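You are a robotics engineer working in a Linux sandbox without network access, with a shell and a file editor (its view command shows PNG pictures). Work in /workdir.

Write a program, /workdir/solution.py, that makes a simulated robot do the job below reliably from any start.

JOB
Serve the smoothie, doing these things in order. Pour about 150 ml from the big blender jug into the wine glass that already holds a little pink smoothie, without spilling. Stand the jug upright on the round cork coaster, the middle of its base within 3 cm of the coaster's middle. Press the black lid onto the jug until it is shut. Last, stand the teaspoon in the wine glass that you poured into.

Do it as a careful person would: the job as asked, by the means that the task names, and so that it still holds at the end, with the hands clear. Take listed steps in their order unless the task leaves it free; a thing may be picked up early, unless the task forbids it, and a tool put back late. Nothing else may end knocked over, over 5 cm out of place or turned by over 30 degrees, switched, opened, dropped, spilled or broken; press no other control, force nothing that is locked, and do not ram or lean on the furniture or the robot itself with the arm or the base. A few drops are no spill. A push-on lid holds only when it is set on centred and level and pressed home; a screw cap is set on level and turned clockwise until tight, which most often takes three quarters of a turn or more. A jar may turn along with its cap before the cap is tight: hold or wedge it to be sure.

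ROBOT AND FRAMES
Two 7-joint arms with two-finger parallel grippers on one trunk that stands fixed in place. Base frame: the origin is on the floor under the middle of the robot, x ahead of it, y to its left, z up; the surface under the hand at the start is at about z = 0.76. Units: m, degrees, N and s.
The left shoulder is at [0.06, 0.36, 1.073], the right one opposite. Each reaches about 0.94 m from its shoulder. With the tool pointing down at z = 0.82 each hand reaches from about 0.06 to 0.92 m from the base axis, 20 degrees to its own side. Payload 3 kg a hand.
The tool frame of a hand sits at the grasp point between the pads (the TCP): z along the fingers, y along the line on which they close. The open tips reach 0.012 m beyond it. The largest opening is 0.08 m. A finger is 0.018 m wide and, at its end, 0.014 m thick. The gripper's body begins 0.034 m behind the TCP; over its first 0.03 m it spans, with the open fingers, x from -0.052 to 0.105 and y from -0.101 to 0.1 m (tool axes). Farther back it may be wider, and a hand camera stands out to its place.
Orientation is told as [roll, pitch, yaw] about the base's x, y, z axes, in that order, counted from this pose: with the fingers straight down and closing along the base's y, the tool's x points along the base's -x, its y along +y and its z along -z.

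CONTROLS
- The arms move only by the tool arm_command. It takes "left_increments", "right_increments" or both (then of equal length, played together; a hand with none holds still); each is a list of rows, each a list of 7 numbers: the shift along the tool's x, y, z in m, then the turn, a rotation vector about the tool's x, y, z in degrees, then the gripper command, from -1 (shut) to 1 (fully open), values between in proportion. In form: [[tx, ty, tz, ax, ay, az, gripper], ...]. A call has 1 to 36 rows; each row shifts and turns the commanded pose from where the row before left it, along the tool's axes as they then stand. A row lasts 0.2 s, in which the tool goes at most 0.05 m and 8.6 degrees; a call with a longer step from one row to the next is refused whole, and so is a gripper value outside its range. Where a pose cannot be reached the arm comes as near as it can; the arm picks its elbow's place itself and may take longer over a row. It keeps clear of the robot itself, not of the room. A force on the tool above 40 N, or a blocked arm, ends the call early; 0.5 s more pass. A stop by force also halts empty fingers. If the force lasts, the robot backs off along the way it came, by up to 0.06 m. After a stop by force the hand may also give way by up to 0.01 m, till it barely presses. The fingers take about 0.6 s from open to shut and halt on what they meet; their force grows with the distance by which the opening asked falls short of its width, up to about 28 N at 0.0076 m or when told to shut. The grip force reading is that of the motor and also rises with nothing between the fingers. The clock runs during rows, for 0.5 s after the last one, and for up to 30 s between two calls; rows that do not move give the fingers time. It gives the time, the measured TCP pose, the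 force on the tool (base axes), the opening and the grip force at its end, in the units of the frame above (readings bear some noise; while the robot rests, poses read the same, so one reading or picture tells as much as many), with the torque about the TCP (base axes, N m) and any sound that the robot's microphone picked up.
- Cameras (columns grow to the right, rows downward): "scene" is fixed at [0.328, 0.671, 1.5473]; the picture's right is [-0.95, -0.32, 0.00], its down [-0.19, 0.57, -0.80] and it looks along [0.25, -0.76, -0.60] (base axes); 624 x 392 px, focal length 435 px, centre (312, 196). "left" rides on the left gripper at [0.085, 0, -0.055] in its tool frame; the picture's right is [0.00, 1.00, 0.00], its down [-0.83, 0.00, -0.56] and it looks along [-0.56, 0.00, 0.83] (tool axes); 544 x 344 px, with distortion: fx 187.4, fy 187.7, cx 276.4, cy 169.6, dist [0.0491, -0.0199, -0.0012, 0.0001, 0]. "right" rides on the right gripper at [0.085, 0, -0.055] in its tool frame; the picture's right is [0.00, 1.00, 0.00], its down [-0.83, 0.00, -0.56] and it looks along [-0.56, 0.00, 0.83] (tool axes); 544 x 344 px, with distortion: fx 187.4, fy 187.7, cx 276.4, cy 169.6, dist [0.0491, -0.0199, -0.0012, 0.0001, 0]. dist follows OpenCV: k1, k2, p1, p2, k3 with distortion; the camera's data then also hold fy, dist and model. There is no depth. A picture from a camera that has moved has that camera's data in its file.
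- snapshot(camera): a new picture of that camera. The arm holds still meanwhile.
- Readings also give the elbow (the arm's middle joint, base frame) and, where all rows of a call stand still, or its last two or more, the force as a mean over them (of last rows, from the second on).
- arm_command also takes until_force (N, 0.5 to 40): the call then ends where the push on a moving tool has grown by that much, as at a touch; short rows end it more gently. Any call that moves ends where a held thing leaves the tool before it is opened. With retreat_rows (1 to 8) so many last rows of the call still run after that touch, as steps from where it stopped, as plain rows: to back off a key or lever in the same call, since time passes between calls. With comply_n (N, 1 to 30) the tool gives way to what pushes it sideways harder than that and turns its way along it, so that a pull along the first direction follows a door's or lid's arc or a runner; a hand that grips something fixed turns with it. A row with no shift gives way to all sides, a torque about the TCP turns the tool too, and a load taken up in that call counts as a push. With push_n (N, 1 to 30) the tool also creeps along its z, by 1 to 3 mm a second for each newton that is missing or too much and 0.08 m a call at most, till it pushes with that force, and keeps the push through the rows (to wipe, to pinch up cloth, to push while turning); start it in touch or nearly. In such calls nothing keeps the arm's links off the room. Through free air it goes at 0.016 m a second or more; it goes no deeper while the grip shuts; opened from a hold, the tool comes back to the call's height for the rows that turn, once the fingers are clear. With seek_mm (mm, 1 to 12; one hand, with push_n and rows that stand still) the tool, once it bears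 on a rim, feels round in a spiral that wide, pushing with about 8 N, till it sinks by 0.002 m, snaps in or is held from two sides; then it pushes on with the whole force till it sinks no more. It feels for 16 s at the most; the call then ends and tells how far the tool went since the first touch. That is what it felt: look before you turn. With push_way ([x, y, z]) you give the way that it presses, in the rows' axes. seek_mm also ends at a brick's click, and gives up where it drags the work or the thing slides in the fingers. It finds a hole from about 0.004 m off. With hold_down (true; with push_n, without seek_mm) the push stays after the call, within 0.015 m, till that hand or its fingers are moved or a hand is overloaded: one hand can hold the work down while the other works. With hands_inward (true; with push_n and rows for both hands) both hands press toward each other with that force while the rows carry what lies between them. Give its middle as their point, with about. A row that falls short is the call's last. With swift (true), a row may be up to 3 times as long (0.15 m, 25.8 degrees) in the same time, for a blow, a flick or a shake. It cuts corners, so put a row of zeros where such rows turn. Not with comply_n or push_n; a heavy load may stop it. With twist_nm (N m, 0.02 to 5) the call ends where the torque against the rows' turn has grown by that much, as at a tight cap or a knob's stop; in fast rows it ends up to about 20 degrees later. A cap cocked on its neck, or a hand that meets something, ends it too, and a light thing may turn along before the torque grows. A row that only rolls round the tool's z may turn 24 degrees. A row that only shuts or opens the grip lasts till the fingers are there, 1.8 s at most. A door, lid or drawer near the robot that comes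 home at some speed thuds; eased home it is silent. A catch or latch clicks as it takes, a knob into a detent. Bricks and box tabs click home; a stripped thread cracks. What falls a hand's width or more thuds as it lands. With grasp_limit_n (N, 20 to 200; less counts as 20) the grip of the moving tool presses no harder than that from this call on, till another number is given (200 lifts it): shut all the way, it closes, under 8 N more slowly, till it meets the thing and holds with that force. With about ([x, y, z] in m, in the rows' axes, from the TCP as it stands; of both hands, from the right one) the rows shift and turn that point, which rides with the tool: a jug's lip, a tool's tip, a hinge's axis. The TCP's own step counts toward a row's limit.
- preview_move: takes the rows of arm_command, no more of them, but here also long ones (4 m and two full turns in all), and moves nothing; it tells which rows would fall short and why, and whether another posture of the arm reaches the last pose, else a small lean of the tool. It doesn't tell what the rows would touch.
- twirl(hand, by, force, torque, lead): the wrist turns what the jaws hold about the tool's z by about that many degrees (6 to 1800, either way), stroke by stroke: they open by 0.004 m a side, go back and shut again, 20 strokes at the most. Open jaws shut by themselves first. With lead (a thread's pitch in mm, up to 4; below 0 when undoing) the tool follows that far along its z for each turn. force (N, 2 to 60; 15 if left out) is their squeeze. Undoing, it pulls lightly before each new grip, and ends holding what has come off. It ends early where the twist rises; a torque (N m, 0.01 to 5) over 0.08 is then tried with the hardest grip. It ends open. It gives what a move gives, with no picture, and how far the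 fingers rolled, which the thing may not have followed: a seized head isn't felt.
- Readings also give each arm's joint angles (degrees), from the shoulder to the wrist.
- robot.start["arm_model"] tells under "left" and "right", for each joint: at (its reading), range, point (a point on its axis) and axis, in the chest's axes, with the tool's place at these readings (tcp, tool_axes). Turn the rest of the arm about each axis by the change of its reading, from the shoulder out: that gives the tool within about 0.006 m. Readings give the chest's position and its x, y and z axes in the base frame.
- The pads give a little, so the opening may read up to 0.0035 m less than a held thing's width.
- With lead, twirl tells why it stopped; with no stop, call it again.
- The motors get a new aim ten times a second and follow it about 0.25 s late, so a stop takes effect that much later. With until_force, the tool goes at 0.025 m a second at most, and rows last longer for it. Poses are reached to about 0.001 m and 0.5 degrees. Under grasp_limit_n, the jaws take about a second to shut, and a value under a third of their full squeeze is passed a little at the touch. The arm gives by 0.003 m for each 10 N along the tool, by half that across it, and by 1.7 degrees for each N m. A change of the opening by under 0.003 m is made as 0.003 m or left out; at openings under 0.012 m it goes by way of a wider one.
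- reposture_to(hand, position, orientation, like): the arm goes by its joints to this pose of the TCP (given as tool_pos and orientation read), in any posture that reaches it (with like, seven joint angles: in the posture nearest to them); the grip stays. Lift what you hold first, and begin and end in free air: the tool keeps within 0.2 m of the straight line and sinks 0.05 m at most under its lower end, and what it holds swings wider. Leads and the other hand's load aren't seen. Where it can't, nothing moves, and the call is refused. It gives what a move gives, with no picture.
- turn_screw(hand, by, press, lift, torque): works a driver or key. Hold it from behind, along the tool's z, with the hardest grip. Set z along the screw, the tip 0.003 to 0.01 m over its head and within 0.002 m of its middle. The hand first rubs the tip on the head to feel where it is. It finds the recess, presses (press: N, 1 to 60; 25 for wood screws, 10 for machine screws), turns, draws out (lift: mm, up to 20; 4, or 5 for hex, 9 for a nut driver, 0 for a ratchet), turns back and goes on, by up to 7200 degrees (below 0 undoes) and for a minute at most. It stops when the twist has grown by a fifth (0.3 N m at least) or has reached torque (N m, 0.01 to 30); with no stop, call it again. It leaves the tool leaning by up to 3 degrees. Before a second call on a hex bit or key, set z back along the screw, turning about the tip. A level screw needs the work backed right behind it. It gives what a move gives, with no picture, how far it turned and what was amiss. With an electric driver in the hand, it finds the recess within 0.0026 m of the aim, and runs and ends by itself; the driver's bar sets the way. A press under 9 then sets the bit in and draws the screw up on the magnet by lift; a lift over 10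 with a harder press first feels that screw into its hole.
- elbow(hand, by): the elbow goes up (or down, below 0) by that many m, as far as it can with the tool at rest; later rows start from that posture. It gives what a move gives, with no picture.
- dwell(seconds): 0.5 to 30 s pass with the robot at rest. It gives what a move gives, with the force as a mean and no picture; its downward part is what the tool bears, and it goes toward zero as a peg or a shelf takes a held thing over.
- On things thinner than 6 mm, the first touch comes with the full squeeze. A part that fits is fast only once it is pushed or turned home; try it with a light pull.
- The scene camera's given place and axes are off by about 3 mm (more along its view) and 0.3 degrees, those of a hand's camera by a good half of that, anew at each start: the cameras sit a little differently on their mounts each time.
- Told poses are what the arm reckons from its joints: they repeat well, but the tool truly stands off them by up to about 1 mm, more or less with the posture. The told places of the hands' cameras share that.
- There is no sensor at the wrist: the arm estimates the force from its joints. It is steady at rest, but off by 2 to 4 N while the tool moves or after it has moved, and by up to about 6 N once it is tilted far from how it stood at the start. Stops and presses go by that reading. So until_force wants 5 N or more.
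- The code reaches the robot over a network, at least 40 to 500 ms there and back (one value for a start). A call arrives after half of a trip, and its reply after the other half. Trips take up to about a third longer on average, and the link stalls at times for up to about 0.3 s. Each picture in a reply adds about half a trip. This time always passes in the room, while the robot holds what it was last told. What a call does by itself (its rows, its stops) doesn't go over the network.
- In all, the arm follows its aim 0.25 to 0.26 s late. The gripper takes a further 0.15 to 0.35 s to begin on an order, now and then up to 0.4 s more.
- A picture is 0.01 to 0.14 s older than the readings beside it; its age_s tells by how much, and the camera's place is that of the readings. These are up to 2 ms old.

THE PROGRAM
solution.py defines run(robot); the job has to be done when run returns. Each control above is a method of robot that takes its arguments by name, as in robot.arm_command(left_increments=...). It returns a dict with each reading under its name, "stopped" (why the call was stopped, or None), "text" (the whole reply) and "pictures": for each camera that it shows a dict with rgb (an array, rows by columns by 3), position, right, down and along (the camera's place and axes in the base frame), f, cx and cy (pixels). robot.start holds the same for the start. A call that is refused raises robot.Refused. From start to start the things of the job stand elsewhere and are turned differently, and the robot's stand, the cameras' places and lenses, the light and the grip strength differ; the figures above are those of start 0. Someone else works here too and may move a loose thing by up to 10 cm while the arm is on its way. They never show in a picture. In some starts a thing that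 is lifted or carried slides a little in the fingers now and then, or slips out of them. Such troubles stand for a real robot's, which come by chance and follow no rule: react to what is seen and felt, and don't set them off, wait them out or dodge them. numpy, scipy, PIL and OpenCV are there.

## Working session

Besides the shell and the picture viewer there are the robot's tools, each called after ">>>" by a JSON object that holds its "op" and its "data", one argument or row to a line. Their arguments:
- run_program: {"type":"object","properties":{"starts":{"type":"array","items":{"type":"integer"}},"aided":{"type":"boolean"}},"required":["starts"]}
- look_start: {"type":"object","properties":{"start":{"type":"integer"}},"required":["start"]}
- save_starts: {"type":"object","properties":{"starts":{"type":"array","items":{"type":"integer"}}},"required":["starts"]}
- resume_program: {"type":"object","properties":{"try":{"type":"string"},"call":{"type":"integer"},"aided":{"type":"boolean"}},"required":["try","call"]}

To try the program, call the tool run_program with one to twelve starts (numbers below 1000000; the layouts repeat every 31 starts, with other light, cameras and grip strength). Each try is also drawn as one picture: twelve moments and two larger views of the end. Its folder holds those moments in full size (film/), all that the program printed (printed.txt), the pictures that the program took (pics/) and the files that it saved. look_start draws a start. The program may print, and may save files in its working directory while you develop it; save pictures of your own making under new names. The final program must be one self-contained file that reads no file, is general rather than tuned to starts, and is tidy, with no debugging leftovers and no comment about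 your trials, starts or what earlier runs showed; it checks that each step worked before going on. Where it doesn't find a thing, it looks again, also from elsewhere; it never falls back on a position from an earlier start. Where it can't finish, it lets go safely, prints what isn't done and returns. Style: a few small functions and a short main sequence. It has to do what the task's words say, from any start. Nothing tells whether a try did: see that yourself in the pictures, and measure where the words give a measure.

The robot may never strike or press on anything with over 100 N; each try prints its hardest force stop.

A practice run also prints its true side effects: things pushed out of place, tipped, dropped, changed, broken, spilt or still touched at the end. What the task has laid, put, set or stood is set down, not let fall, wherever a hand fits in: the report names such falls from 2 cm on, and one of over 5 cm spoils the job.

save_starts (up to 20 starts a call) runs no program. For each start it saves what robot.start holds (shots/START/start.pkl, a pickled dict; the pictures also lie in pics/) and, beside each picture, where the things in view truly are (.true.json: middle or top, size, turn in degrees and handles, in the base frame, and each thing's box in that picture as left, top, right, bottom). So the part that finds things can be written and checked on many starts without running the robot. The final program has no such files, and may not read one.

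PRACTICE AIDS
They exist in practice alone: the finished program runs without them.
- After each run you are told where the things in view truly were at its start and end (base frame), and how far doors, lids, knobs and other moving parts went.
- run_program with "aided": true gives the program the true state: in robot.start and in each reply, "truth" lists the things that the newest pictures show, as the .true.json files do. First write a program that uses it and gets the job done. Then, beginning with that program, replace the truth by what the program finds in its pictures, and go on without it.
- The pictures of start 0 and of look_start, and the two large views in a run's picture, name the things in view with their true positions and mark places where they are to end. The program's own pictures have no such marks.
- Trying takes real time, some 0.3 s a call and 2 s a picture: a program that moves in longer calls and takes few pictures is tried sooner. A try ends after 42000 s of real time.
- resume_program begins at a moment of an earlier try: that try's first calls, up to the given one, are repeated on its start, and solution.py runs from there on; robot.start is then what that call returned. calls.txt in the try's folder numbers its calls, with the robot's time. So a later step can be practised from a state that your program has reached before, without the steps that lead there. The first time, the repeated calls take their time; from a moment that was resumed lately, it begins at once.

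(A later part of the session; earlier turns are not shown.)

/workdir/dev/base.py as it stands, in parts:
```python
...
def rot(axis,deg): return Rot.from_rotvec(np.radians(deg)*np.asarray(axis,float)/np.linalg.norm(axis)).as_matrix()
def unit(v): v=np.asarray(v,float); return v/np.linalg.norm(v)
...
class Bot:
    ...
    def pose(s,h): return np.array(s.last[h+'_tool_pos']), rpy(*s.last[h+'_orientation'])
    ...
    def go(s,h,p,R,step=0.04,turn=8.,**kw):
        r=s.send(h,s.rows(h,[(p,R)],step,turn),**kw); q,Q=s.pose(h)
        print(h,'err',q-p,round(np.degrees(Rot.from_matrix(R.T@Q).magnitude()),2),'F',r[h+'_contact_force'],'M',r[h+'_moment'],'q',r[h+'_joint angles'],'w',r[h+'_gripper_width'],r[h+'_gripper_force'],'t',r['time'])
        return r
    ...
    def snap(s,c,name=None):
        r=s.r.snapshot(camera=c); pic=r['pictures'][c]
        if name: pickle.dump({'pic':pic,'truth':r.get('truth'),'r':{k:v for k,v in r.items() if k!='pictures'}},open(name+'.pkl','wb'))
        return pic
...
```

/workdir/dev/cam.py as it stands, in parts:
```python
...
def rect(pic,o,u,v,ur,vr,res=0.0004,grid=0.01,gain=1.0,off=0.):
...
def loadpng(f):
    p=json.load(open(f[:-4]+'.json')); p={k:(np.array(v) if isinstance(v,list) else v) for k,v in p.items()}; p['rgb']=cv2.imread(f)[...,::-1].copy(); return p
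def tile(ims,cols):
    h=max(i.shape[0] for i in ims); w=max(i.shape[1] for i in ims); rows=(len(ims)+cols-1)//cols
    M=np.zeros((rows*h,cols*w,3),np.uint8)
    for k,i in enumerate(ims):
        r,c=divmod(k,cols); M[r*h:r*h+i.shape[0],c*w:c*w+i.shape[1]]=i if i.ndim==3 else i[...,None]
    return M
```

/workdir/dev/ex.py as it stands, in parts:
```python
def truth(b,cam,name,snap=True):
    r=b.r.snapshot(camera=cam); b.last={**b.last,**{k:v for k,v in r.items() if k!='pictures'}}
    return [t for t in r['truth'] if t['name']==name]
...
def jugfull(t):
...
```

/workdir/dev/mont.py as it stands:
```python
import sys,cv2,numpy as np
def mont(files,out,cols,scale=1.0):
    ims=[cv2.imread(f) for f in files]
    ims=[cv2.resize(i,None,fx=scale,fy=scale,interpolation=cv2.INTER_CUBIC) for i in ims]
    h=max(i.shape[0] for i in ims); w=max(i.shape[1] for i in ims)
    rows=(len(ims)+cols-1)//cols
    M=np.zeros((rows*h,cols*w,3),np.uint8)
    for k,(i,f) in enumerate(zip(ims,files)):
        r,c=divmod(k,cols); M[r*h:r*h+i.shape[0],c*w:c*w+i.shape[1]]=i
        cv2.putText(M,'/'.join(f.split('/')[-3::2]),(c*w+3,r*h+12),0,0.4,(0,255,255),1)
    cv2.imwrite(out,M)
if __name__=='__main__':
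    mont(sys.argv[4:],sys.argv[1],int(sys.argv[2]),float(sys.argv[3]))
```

>>> {"op": "resume_program", "data": {
  "try": "009_start25",
  "call": 61,
  "aided": true
}}

```text
start 25: the program ran to its end; ended at 118 s after 40 calls; force stops 0; side effects: jug tipped; jug is still touched; picture: runs/011_start25/film.png
truly, at the start (base frame, m): blender jug middle [0.54, 0.041, 0.873], turned 90.0 degrees; wine glass middle [0.847, 0.157, 0.86], turned 45.0 degrees; coaster middle [0.701, 0.109, 0.763], turned -169.0 degrees; teaspoon middle [0.515, -0.244, 0.767], turned 156.0 degrees
truly, at the end (base frame, m): blender jug middle [0.728, 0.215, 1.061], turned -59.0 degrees; wine glass middle [0.847, 0.157, 0.86], turned 45.0 degrees; coaster middle [0.701, 0.109, 0.763], turned -169.0 degrees; shot glass of sesame seeds middle [0.891, -0.063, 0.798], turned -90.0 degrees; shot glass of chia seeds middle [0.828, -0.108, 0.798], turned -90.0 degrees; shot glass of hemp seeds middle [0.928, -0.117, 0.798], turned -90.0 degrees; wine glass middle [0.775, -0.245, 0.86], turned -90.0 degrees; dish of goji berries middle [0.965, -0.17, 0.797], turned -90.0 degrees; paper straw middle [0.873, 0.386, 0.868], turned -84.0 degrees; paper straw middle [0.885, 0.389, 0.868], turned -50.0 degrees; paper straw middle [0.892, 0.396, 0.868], turned -37.0 degrees; paper straw middle [0.897, 0.403, 0.868], turned -26.0 degrees; paper straw middle [0.845, 0.435, 0.868], turned 145.0 degrees; paper straw middle [0.852, 0.441, 0.868], turned 134.0 degrees; paper straw middle [0.898, 0.426, 0.868], turned 15.0 degrees; paper straw middle [0.892, 0.437, 0.868], turned 48.0 degrees
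lip-G [-0.0109  0.0041  0.0208] inhand [-0.1662  0.0968  0.0306] [79.7478 56.6205 93.815 ]
left err [-0.0005 -0.0005 -0.0002] 0.25 F [2.0, -2.2, -15.8] M [0.19, 0.2, 0.19] q [45.3, 14.3, -23.6, 106.5, -72.3, 60.7, -128.0] w 0.0189 35.9 t 89.7
th 70 [2.1, -2.3, -15.2] [0.13, 0.21, 0.24] 
jug [-33.0428  69.9419  -8.0283] lip-G [-0.0115  0.0056  0.0192] inhand [-0.1672  0.096   0.03  ] [79.4999 56.5127 94.3624]
left err [0.0003 0.0003 0.0001] 0.26 F [2.0, -2.4, -14.7] M [0.02, 0.15, 0.32] q [45.0, 15.3, -23.3, 104.4, -70.6, 61.4, -131.0] w 0.0189 35.9 t 93.8
th 72 [2.3, -2.8, -14.6] [0.06, 0.16, 0.34] 
jug [-34.08    70.9348  -9.7934] lip-G [-0.0088  0.0055  0.0216] inhand [-0.1667  0.0983  0.029 ] [79.3586 55.6261 93.9696]
left err [-0.0002 -0.0001 -0.0001] 0.45 F [0.8, -1.3, -15.1] M [-0.14, 0.27, 0.16] q [44.5, 16.4, -22.8, 102.0, -68.2, 62.3, -136.0] w 0.0189 36.5 t 98.0
th 74 [1.5, -1.2, -14.7] [-0.09, 0.04, 0.03] 
jug [-36.0114  73.7197 -11.4533] lip-G [-0.0109  0.004   0.0208] inhand [-0.1652  0.098   0.0298] [79.746 55.531 93.791]
left err [ 0.0004 -0.0003  0.0001] 0.19 F [0.8, -1.8, -15.4] M [0.1, -0.13, 0.15] q [44.1, 17.7, -22.5, 99.8, -66.6, 63.3, -139.2] w 0.0189 35.7 t 102.1
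th 76 [0.7, -1.9, -14.3] [0.1, -0.1, 0.16] 
jug [-38.0347  75.7677 -12.5586] lip-G [-0.0121  0.003   0.02  ] inhand [-0.1657  0.0968  0.0312] [80.1668 56.7024 93.43  ]
left err [-0.0011  0.0001  0.0003] 0.21 F [0.9, -2.2, -16.1] M [0.1, -0.2, 0.11] q [43.6, 18.8, -22.3, 97.7, -65.2, 64.0, -142.2] w 0.0189 35.9 t 106.4
th 78 [0.6, -1.9, -15.8] [0.08, -0.22, 0.04] 
jug [-39.9779  77.5971 -15.0083] lip-G [-0.0108  0.0059  0.0196] inhand [-0.1655  0.0974  0.0307] [79.7782 56.2671 93.7949]
left err [ 0.0015  0.0005 -0.0001] 0.08 F [1.8, -0.8, -14.0] M [-0.1, -0.19, 0.22] q [43.1, 20.3, -21.9, 95.0, -63.5, 65.1, -145.6] w 0.0189 35.8 t 110.5
th 80 [2.1, -1.3, -14.2] [-0.07, -0.21, 0.22] 
jug [-44.2769  78.8764 -18.7099] lip-G [-0.0103  0.0033  0.0213] inhand [-0.1658  0.098   0.0313] [80.2402 56.8959 92.7946]
left err [-0.0005  0.0001  0.0008] 0.27 F [1.0, -1.5, -14.4] M [-0.09, -0.26, 0.18] q [42.4, 21.8, -21.5, 92.2, -61.5, 66.3, -149.7] w 0.0189 35.8 t 114.6
th 82 [0.9, -1.7, -14.1] [-0.13, -0.25, 0.2] 
[{'name': 'wine glass', 'centre': [0.847, 0.157, 0.86], 'size': [0.077, 0.077, 0.2], 'yaw': 45.0, 'tilt': 0, 'foot_top_z': [0.76, 0.959]}, {'name': 'wine glass', 'centre': [0.775, -0.245, 0.86], 'size': [0.077, 0.077, 0.2], 'yaw': -90.0, 'tilt': 0, 'foot_top_z': [0.76, 0.959]}]
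```

```bash
cd /workdir; ls runs/011_start25/pics/*right.png | wc -l; python3 dev/mont.py v/a.png 4 0.9 $(ls runs/011_start25/pics/*right.png | tail -16)
```

```text
19
```

View /workdir/v/a.png

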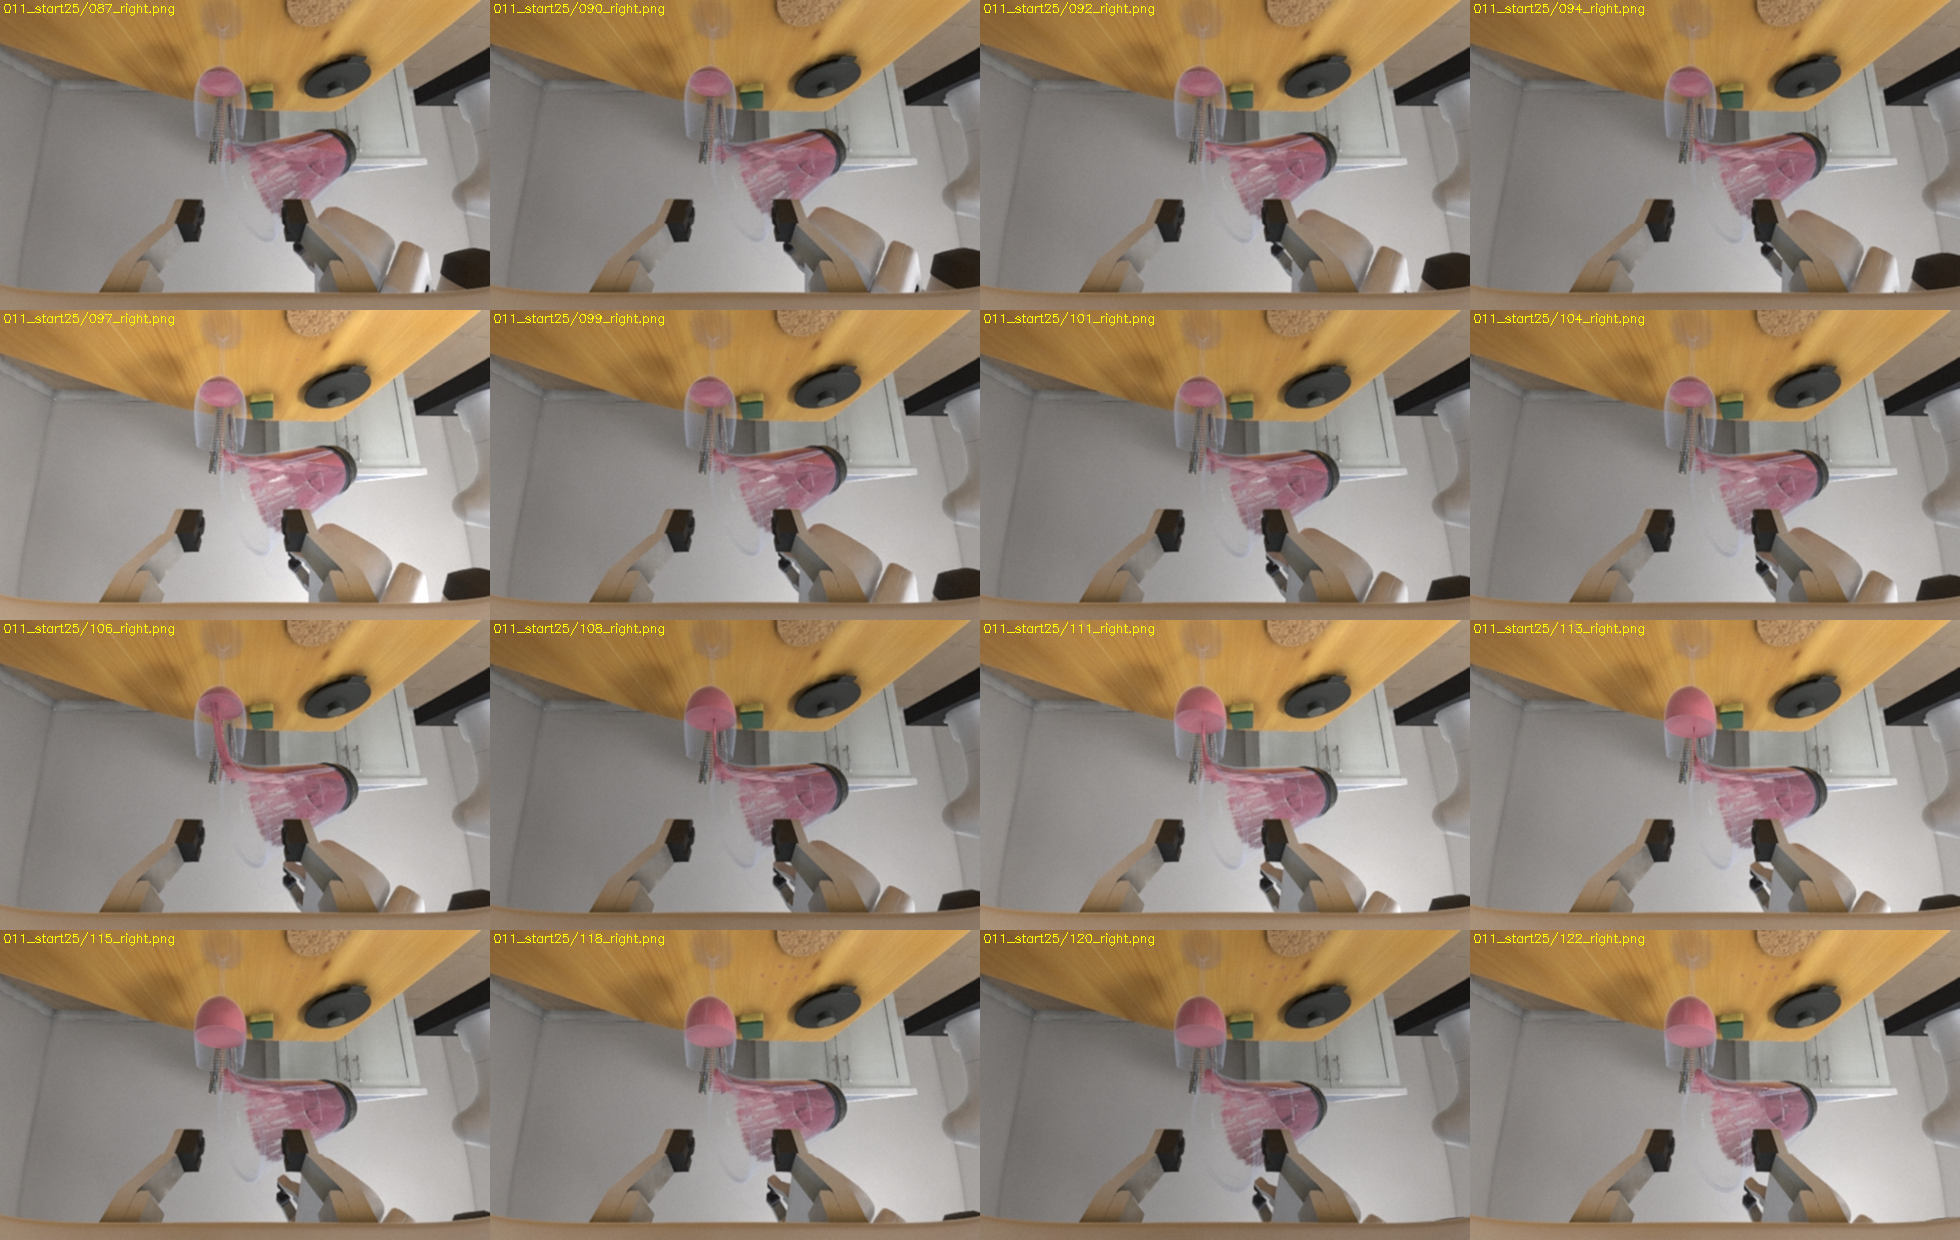

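```bash
cd /workdir; python3 - <<'EOF'
import sys; sys.path.insert(0,'dev')
from cam import *
ims=[]
for n in (104,106,108,111,113,115,118,120,122):
    im=cv2.imread(f'runs/011_start25/pics/{n:03d}_right.png')[0:230,190:410][::-1,::-1]
    im=cv2.resize(im,None,fx=2.5,fy=2.5,interpolation=cv2.INTER_CUBIC); cv2.putText(im,str(n),(3,14),0,0.5,(0,255,255),1); ims.append(im)
cv2.imwrite('v/a.png',tile(ims,3))
EOF
ls runs/011_start25/pics | tail -6; tail -22 runs/011_start25/calls.txt
```

```text
122_right.json
122_right.png
123_left.json
123_left.png
124_scene.json
124_scene.png
80 98.0 s arm_command
81 98.1 s snapshot
82 100.8 s dwell
83 101.0 s snapshot
84 102.1 s arm_command
85 102.3 s snapshot
86 105.0 s dwell
87 105.1 s snapshot
88 106.4 s arm_command
89 106.5 s snapshot
90 109.2 s dwell
91 109.4 s snapshot
92 110.5 s arm_command
93 110.7 s snapshot
94 113.4 s dwell
95 113.5 s snapshot
96 114.6 s arm_command
97 114.8 s snapshot
98 117.5 s dwell
99 117.6 s snapshot
100 117.8 s snapshot
101 118.0 s snapshot
```

View /workdir/v/a.png

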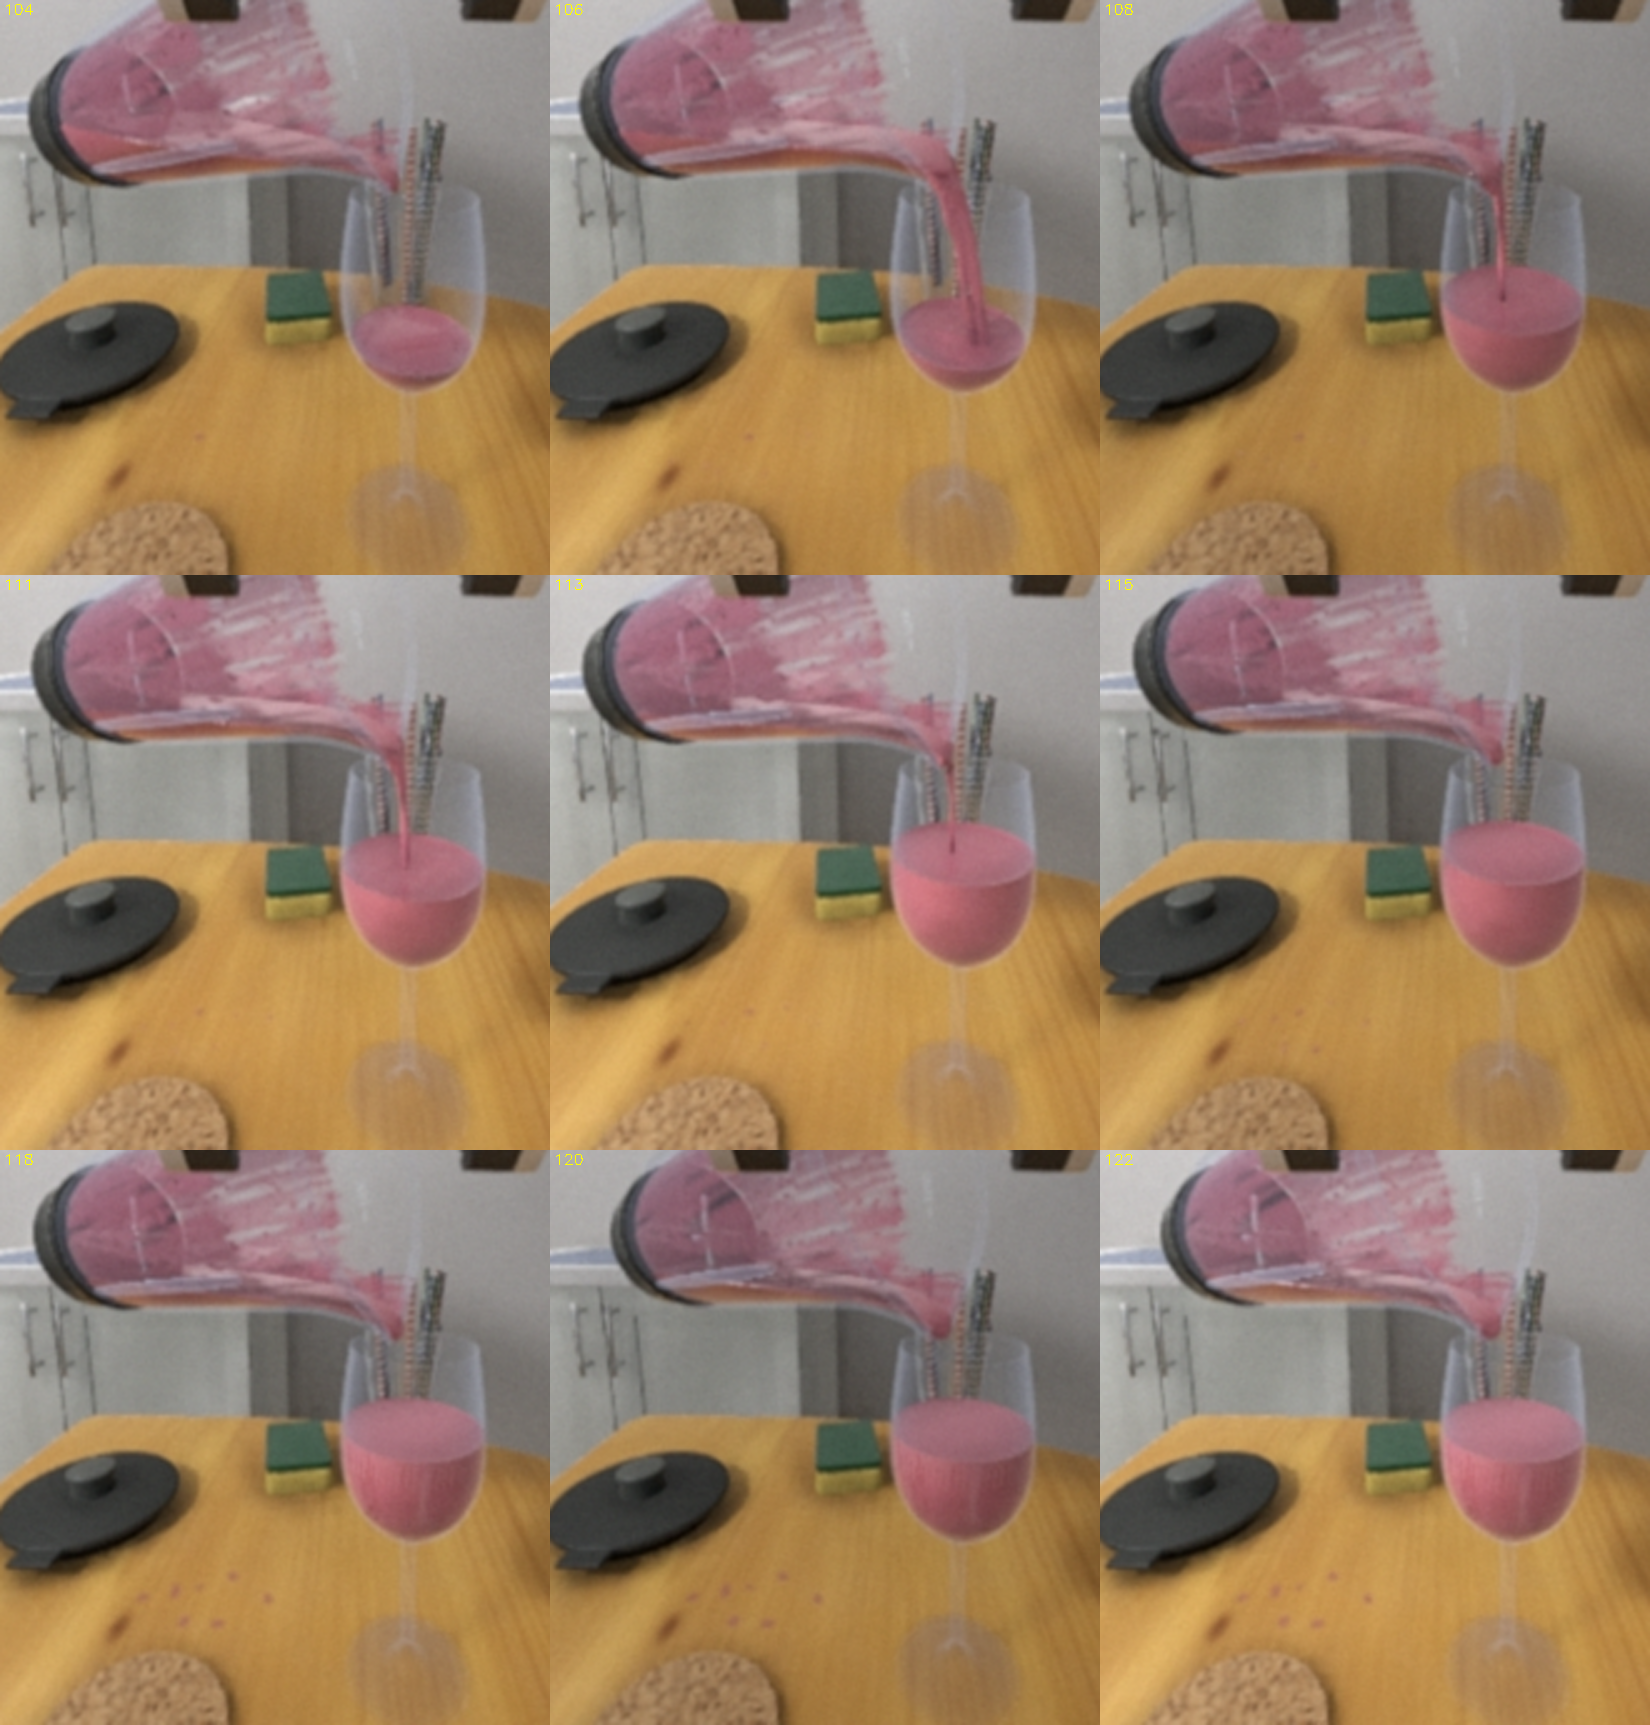

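```bash
cd /workdir; cat runs/011_start25/pics/122_right.json; python3 - <<'EOF'
import sys; sys.path.insert(0,'dev')
from cam import *
ims=[]
G=np.array([0.847,0.157,0.76])
for f in ('runs/009_start25/pics/105_right.png','runs/011_start25/pics/104_right.png','runs/011_start25/pics/122_right.png'):
    p=loadpng(f); d=G-p['position']; d[2]=0; d/=np.linalg.norm(d); u=np.array([d[1],-d[0],0])
    print(p['position'])
    ims.append(rect(p,G,u,[0,0,1],(-0.06,0.06),(0.06,0.23),res=0.0002))
cv2.imwrite('v/a.png',tile(ims,3))
EOF
```

```text
{"position": [0.8194, -0.0853, 1.0311], "right": [-0.9991, -0.0424, 0.008], "down": [-0.0002, 0.1894, 0.9819], "along": [-0.0431, 0.981, -0.1892], "f": 187.4, "cx": 276.4, "cy": 169.6, "fy": 187.7, "dist": [0.0491, -0.0199, -0.0012, 0.0001, 0], "model": "radial", "age_s": 0.045}[ 0.7305 -0.0302  1.0013]
[ 0.8194 -0.0853  1.0311]
[ 0.8194 -0.0853  1.0311]
```

View /workdir/v/a.png

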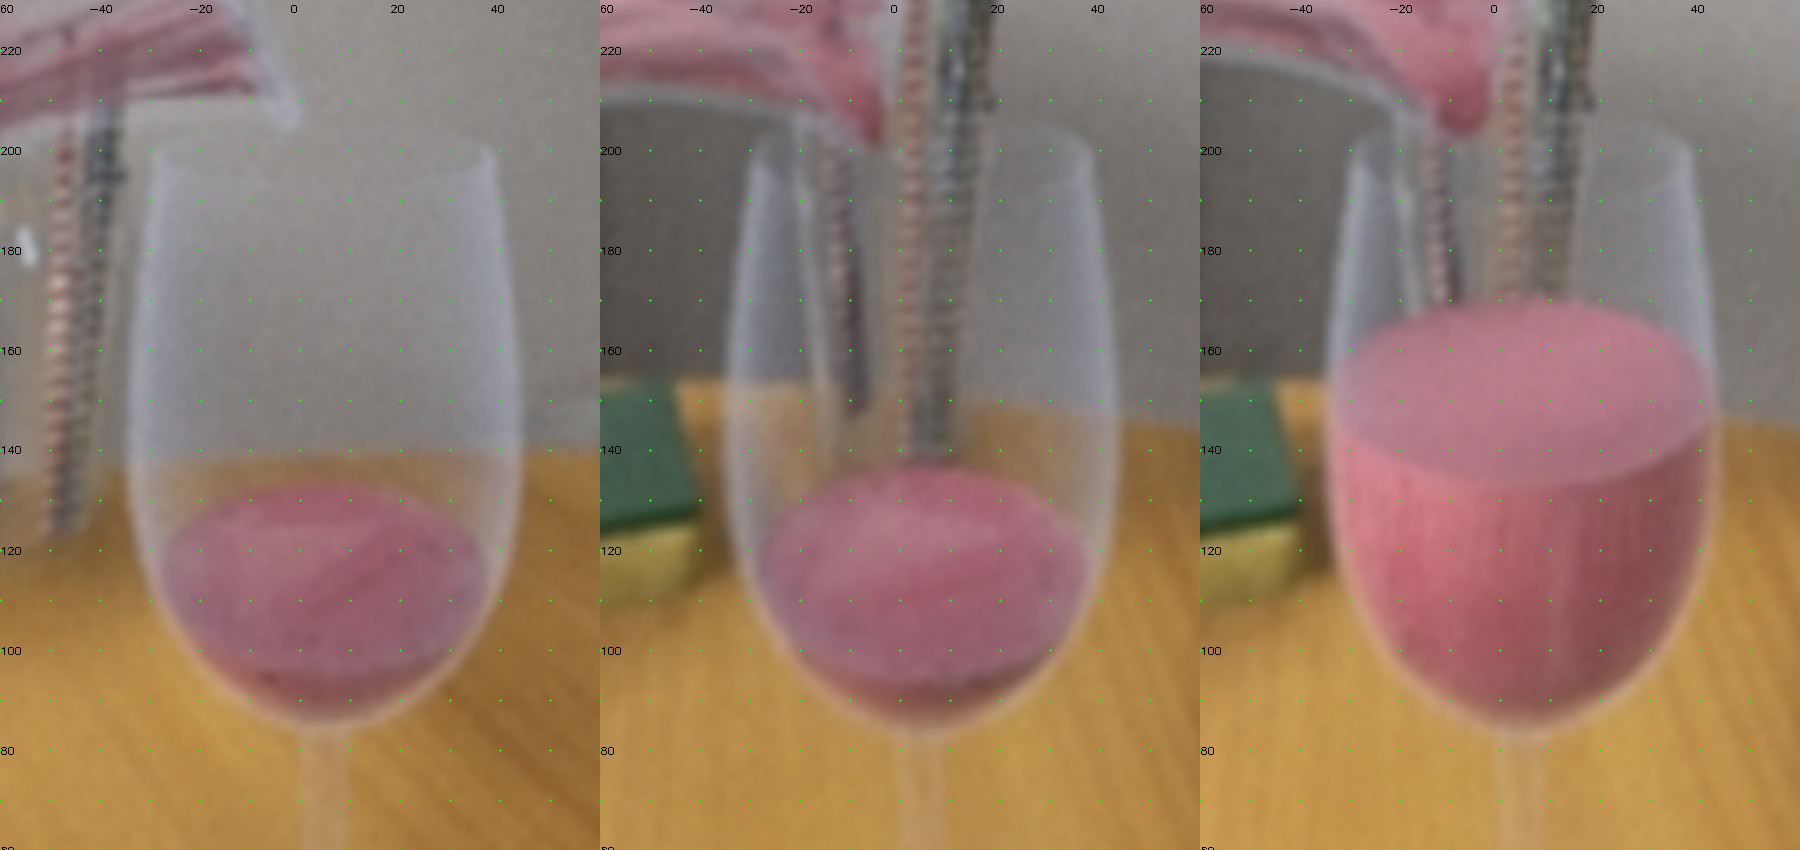

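```bash
cd /workdir; python3 dev/mont.py v/a.png 2 1.5 runs/011_start25/pics/123_left.png runs/011_start25/pics/124_scene.png runs/008_start25/pics/030_right.png runs/008_start25/pics/036_right.png
```

```text
(no output)
```

View /workdir/v/a.png

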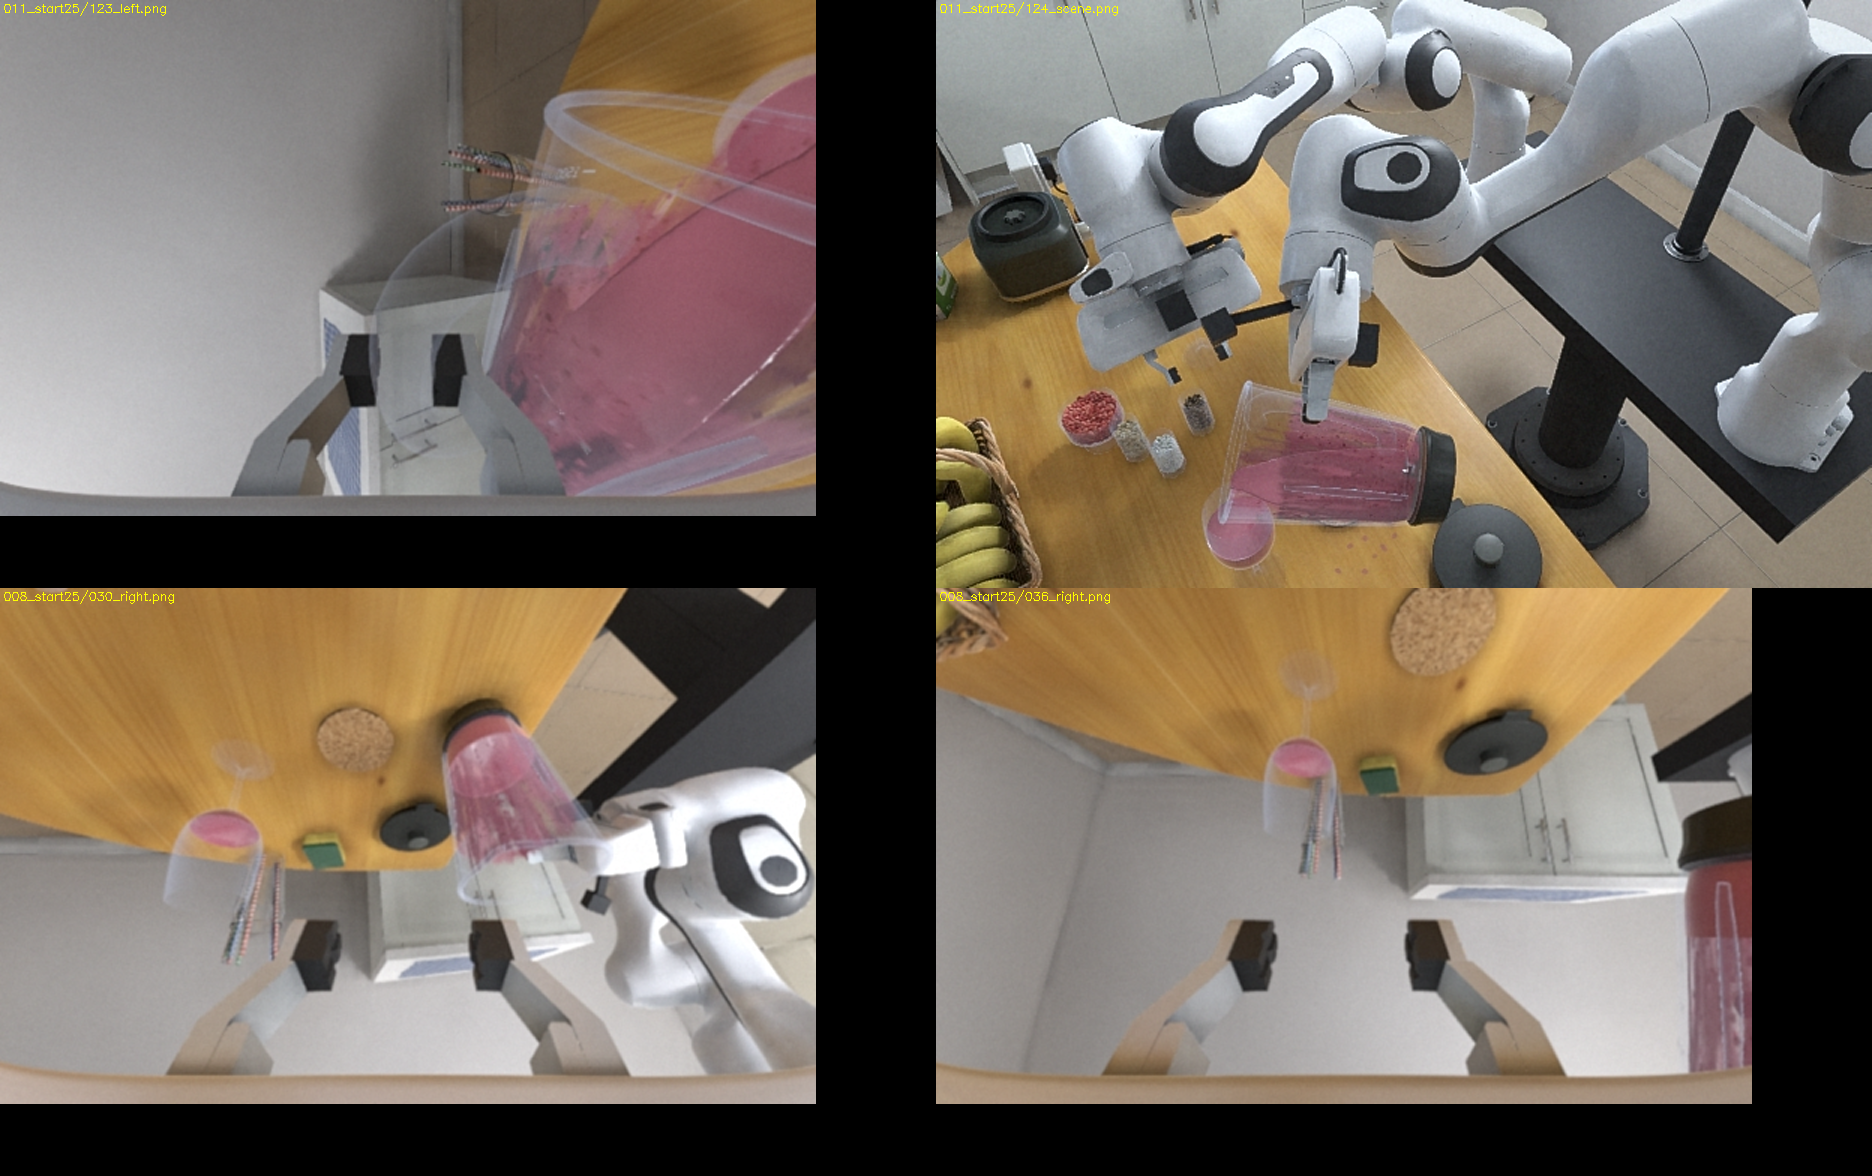

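```bash
cd /workdir; cat > dev/e8.py <<'EOF'
def state(b):
    t=truth(b,'right','blender jug')[0]; A,Rj,x=jugfull(t); p,R=b.pose('left')
    print('jug',x.round(1),'tilt',t['tilt'],'A',A,'| TCP in jug',Rj.T@(p-A),'axes z,y in jug',(Rj.T@R)[:,2].round(2),(Rj.T@R)[:,1].round(2))
    return A,Rj,p,R
def run(robot):
    b=Bot(robot); b.grip['right']=0.2; b.grip['left']=-1
    G=np.array([0.847,0.157,0.959])
    for th in (70,55,45,35,25,15,5,0,0,0,0):
        A,Rj,p,R=state(b); b.snap('left')
        a=Rj[:,2]; cur=np.degrees(np.arccos(a[2]))
        if cur>20: e=unit([a[0],a[1],0])
        D=rot(np.cross([0,0,1],unit([a[0],a[1],0])),th-cur); L=A+Rj@[0.069,0,0.225]
        low=min((D@(A+Rj@[0.055,0,0]-L))[2],0)
        lip=G-(0.012+max(0,70-th)*0.002)*e+[0,0,0.03-low*min(1,(75-th)/40)]
        b.go('left',lip+D@(p-L),D@R,step=0.02,turn=3)
    state(b); b.snap('left'); b.snap('scene')
EOF
cat dev/base.py dev/ex.py dev/e8.py > solution.py
```

```text
(no output)
```

>>> {"op": "resume_program", "data": {
  "try": "011_start25",
  "call": 101,
  "aided": true
}}

```text
start 25: the program ran to its end; ended at 139 s after 36 calls; force stops 0; side effects: jug is still touched; picture: runs/012_start25/film.png
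truly, at the start (base frame, m): blender jug middle [0.54, 0.041, 0.873], turned 90.0 degrees; wine glass middle [0.847, 0.157, 0.86], turned 45.0 degrees; coaster middle [0.701, 0.109, 0.763], turned -169.0 degrees; teaspoon middle [0.515, -0.244, 0.767], turned 156.0 degrees
truly, at the end (base frame, m): blender jug middle [0.646, 0.303, 1.101], turned -48.0 degrees; wine glass middle [0.847, 0.157, 0.86], turned 45.0 degrees; coaster middle [0.701, 0.109, 0.763], turned -169.0 degrees; teaspoon middle [0.515, -0.244, 0.767], turned 156.0 degrees; shot glass of sesame seeds middle [0.891, -0.063, 0.798], turned -90.0 degrees; shot glass of chia seeds middle [0.828, -0.108, 0.798], turned -90.0 degrees; shot glass of hemp seeds middle [0.928, -0.117, 0.798], turned -90.0 degrees; wine glass middle [0.775, -0.245, 0.86], turned -90.0 degrees; dish of goji berries middle [0.965, -0.17, 0.797], turned -90.0 degrees; blender lid middle [0.578, 0.292, 0.782], turned -90.0 degrees; paper straw middle [0.845, 0.435, 0.868], turned 145.0 degrees; paper straw middle [0.852, 0.441, 0.868], turned 134.0 degrees; paper straw middle [0.873, 0.386, 0.868], turned -84.0 degrees; sponge middle [0.755, 0.375, 0.776]; paper straw middle [0.885, 0.389, 0.868], turned -50.0 degrees; paper straw middle [0.892, 0.396, 0.868], turned -37.0 degrees
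0.1204  0.002   0.1541] axes z,y in jug [ 0.34  0.94 -0.08] [ 0.94 -0.34  0.1 ]
left err [-0.0006 -0.0005 -0.0003] 0.23 F [1.7, -1.7, -14.1] M [0.58, 0.69, 0.36] q [41.7, -17.6, -26.7, 131.5, -95.1, 52.7, -98.8] w 0.0189 35.2 t 126.0
jug [-43.   35.7  -5.1] tilt 36 A [0.6258 0.3152 1.0209] | TCP in jug [-0.1195  0.0018  0.1539] axes z,y in jug [ 0.32  0.95 -0.06] [ 0.94 -0.31  0.11]
left err [0.0006 0.0005 0.    ] 0.4 F [2.2, -1.6, -12.8] M [0.86, 1.0, 0.36] q [39.6, -21.7, -26.9, 137.7, -105.7, 51.0, -81.8] w 0.0213 35.8 t 127.9
jug [-42.8  32.1  -6. ] tilt 33 A [0.6156 0.321  1.0078] | TCP in jug [-0.1206  0.0019  0.1543] axes z,y in jug [0.32 0.95 0.02] [ 0.92 -0.32  0.22]
left err [-0.0002 -0.0007  0.0002] 0.4 F [3.0, -1.3, -12.3] M [0.69, 1.1, 0.38] q [38.7, -24.6, -26.2, 145.1, -119.3, 55.1, -55.1] w 0.0241 36.1 t 130.4
jug [-43.   23.3  -6. ] tilt 24 A [0.6155 0.3061 0.992 ] | TCP in jug [-0.1209  0.0012  0.1569] axes z,y in jug [0.3  0.95 0.11] [ 0.89 -0.32  0.34]
left err [ 0.0006  0.0001 -0.0004] 0.74 F [0.8, -2.5, -13.3] M [1.08, 1.21, 0.39] q [40.6, -23.4, -26.5, 151.5, -130.3, 66.6, -28.4] w 0.0252 36.7 t 132.8
jug [-44.9   9.   -6.2] tilt 11 A [0.6317 0.2751 0.9867] | TCP in jug [-0.1203  0.0001  0.1572] axes z,y in jug [0.24 0.95 0.21] [ 0.88 -0.3   0.37]
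left err [-0.0005 -0.0005 -0.0001] 0.14 F [0.5, -3.2, -12.9] M [1.06, 1.48, 0.32] q [40.7, -17.9, -26.4, 153.4, -135.8, 76.9, -13.1] w 0.0255 36.1 t 134.7
jug [-48.    1.3  -2.7] tilt 3 A [0.6502 0.2694 0.9869] | TCP in jug [-0.1202 -0.0002  0.1566] axes z,y in jug [0.17 0.95 0.26] [ 0.89 -0.26  0.38]
left err [-0.0008 -0.0002  0.0007] 0.37 F [0.5, -3.4, -12.0] M [0.84, 1.52, 0.45] q [40.0, -15.4, -27.1, 152.6, -138.5, 78.9, -9.7] w 0.0259 36.5 t 136.0
jug [-48.9   0.3   0.1] tilt 0 A [0.6651 0.2792 0.9873] | TCP in jug [-0.1208 -0.0011  0.1584] axes z,y in jug [0.16 0.95 0.26] [ 0.89 -0.25  0.38]
left err [ 0.0009  0.0002 -0.0001] 0.51 F [1.2, -2.7, -12.8] M [0.82, 1.45, 0.35] q [40.0, -14.9, -27.3, 151.9, -138.1, 78.8, -9.3] w 0.0259 35.6 t 137.3
jug [-47.9   0.    0. ] tilt 0 A [0.6688 0.2821 0.9895] | TCP in jug [-0.1202 -0.      0.1578] axes z,y in jug [0.17 0.95 0.26] [ 0.88 -0.26  0.39]
left err [ 0.0003  0.0007 -0.0005] 0.23 F [2.5, -2.7, -13.0] M [0.88, 1.42, 0.52] q [40.0, -15.0, -27.1, 152.3, -138.1, 79.1, -9.4] w 0.0259 35.4 t 138.6
jug [-47.9   0.3   0. ] tilt 0 A [0.6665 0.2805 0.9883] | TCP in jug [-0.1207  0.0005  0.1573] axes z,y in jug [0.17 0.95 0.26] [ 0.88 -0.26  0.39]
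```

```bash
cd /workdir; cat runs/012_start25/printed.txt
```

```text
jug [-58.9  76.7 -25.2] tilt 78 A [0.6395 0.2689 1.0073] | TCP in jug [-0.12    0.0019  0.1539] axes z,y in jug [ 0.35  0.94 -0.06] [ 0.94 -0.34  0.07]
left err [-0.     -0.0013 -0.0009] 0.58 F [1.6, -1.5, -14.2] M [0.14, 0.01, 0.22] q [41.5, 15.2, -23.4, 102.5, -67.9, 59.4, -139.1] w 0.0189 36.3 t 119.9
jug [-49.1  69.6 -14.2] tilt 70 A [0.6444 0.299  0.9838] | TCP in jug [-0.12    0.0022  0.1542] axes z,y in jug [ 0.35  0.93 -0.07] [ 0.94 -0.35  0.07]
left err [-0.      0.0003 -0.0006] 0.07 F [2.2, -3.4, -13.7] M [0.47, 0.32, 0.43] q [41.7, 0.7, -24.7, 118.8, -80.8, 54.4, -118.9] w 0.0189 36.0 t 122.2
jug [-43.1  55.9  -7.3] tilt 56 A [0.6285 0.3138 0.9757] | TCP in jug [-0.1204  0.0019  0.1534] axes z,y in jug [ 0.35  0.93 -0.07] [ 0.93 -0.35  0.09]
left err [-0.0004  0.0005 -0.0004] 0.26 F [1.8, -2.2, -14.1] M [0.54, 0.39, 0.45] q [40.5, -9.1, -24.4, 126.9, -89.2, 52.8, -106.6] w 0.0189 35.3 t 124.1
jug [-41.9  44.6  -4.5] tilt 45 A [0.628  0.3153 0.9894] | TCP in jug [-0.1204  0.002   0.1541] axes z,y in jug [ 0.34  0.94 -0.08] [ 0.94 -0.34  0.1 ]
left err [-0.0006 -0.0005 -0.0003] 0.23 F [1.7, -1.7, -14.1] M [0.58, 0.69, 0.36] q [41.7, -17.6, -26.7, 131.5, -95.1, 52.7, -98.8] w 0.0189 35.2 t 126.0
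jug [-43.   35.7  -5.1] tilt 36 A [0.6258 0.3152 1.0209] | TCP in jug [-0.1195  0.0018  0.1539] axes z,y in jug [ 0.32  0.95 -0.06] [ 0.94 -0.31  0.11]
left err [0.0006 0.0005 0.    ] 0.4 F [2.2, -1.6, -12.8] M [0.86, 1.0, 0.36] q [39.6, -21.7, -26.9, 137.7, -105.7, 51.0, -81.8] w 0.0213 35.8 t 127.9
jug [-42.8  32.1  -6. ] tilt 33 A [0.6156 0.321  1.0078] | TCP in jug [-0.1206  0.0019  0.1543] axes z,y in jug [0.32 0.95 0.02] [ 0.92 -0.32  0.22]
left err [-0.0002 -0.0007  0.0002] 0.4 F [3.0, -1.3, -12.3] M [0.69, 1.1, 0.38] q [38.7, -24.6, -26.2, 145.1, -119.3, 55.1, -55.1] w 0.0241 36.1 t 130.4
jug [-43.   23.3  -6. ] tilt 24 A [0.6155 0.3061 0.992 ] | TCP in jug [-0.1209  0.0012  0.1569] axes z,y in jug [0.3  0.95 0.11] [ 0.89 -0.32  0.34]
left err [ 0.0006  0.0001 -0.0004] 0.74 F [0.8, -2.5, -13.3] M [1.08, 1.21, 0.39] q [40.6, -23.4, -26.5, 151.5, -130.3, 66.6, -28.4] w 0.0252 36.7 t 132.8
jug [-44.9   9.   -6.2] tilt 11 A [0.6317 0.2751 0.9867] | TCP in jug [-0.1203  0.0001  0.1572] axes z,y in jug [0.24 0.95 0.21] [ 0.88 -0.3   0.37]
left err [-0.0005 -0.0005 -0.0001] 0.14 F [0.5, -3.2, -12.9] M [1.06, 1.48, 0.32] q [40.7, -17.9, -26.4, 153.4, -135.8, 76.9, -13.1] w 0.0255 36.1 t 134.7
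jug [-48.    1.3  -2.7] tilt 3 A [0.6502 0.2694 0.9869] | TCP in jug [-0.1202 -0.0002  0.1566] axes z,y in jug [0.17 0.95 0.26] [ 0.89 -0.26  0.38]
left err [-0.0008 -0.0002  0.0007] 0.37 F [0.5, -3.4, -12.0] M [0.84, 1.52, 0.45] q [40.0, -15.4, -27.1, 152.6, -138.5, 78.9, -9.7] w 0.0259 36.5 t 136.0
jug [-48.9   0.3   0.1] tilt 0 A [0.6651 0.2792 0.9873] | TCP in jug [-0.1208 -0.0011  0.1584] axes z,y in jug [0.16 0.95 0.26] [ 0.89 -0.25  0.38]
left err [ 0.0009  0.0002 -0.0001] 0.51 F [1.2, -2.7, -12.8] M [0.82, 1.45, 0.35] q [40.0, -14.9, -27.3, 151.9, -138.1, 78.8, -9.3] w 0.0259 35.6 t 137.3
jug [-47.9   0.    0. ] tilt 0 A [0.6688 0.2821 0.9895] | TCP in jug [-0.1202 -0.      0.1578] axes z,y in jug [0.17 0.95 0.26] [ 0.88 -0.26  0.39]
left err [ 0.0003  0.0007 -0.0005] 0.23 F [2.5, -2.7, -13.0] M [0.88, 1.42, 0.52] q [40.0, -15.0, -27.1, 152.3, -138.1, 79.1, -9.4] w 0.0259 35.4 t 138.6
jug [-47.9   0.3   0. ] tilt 0 A [0.6665 0.2805 0.9883] | TCP in jug [-0.1207  0.0005  0.1573] axes z,y in jug [0.17 0.95 0.26] [ 0.88 -0.26  0.39]
```

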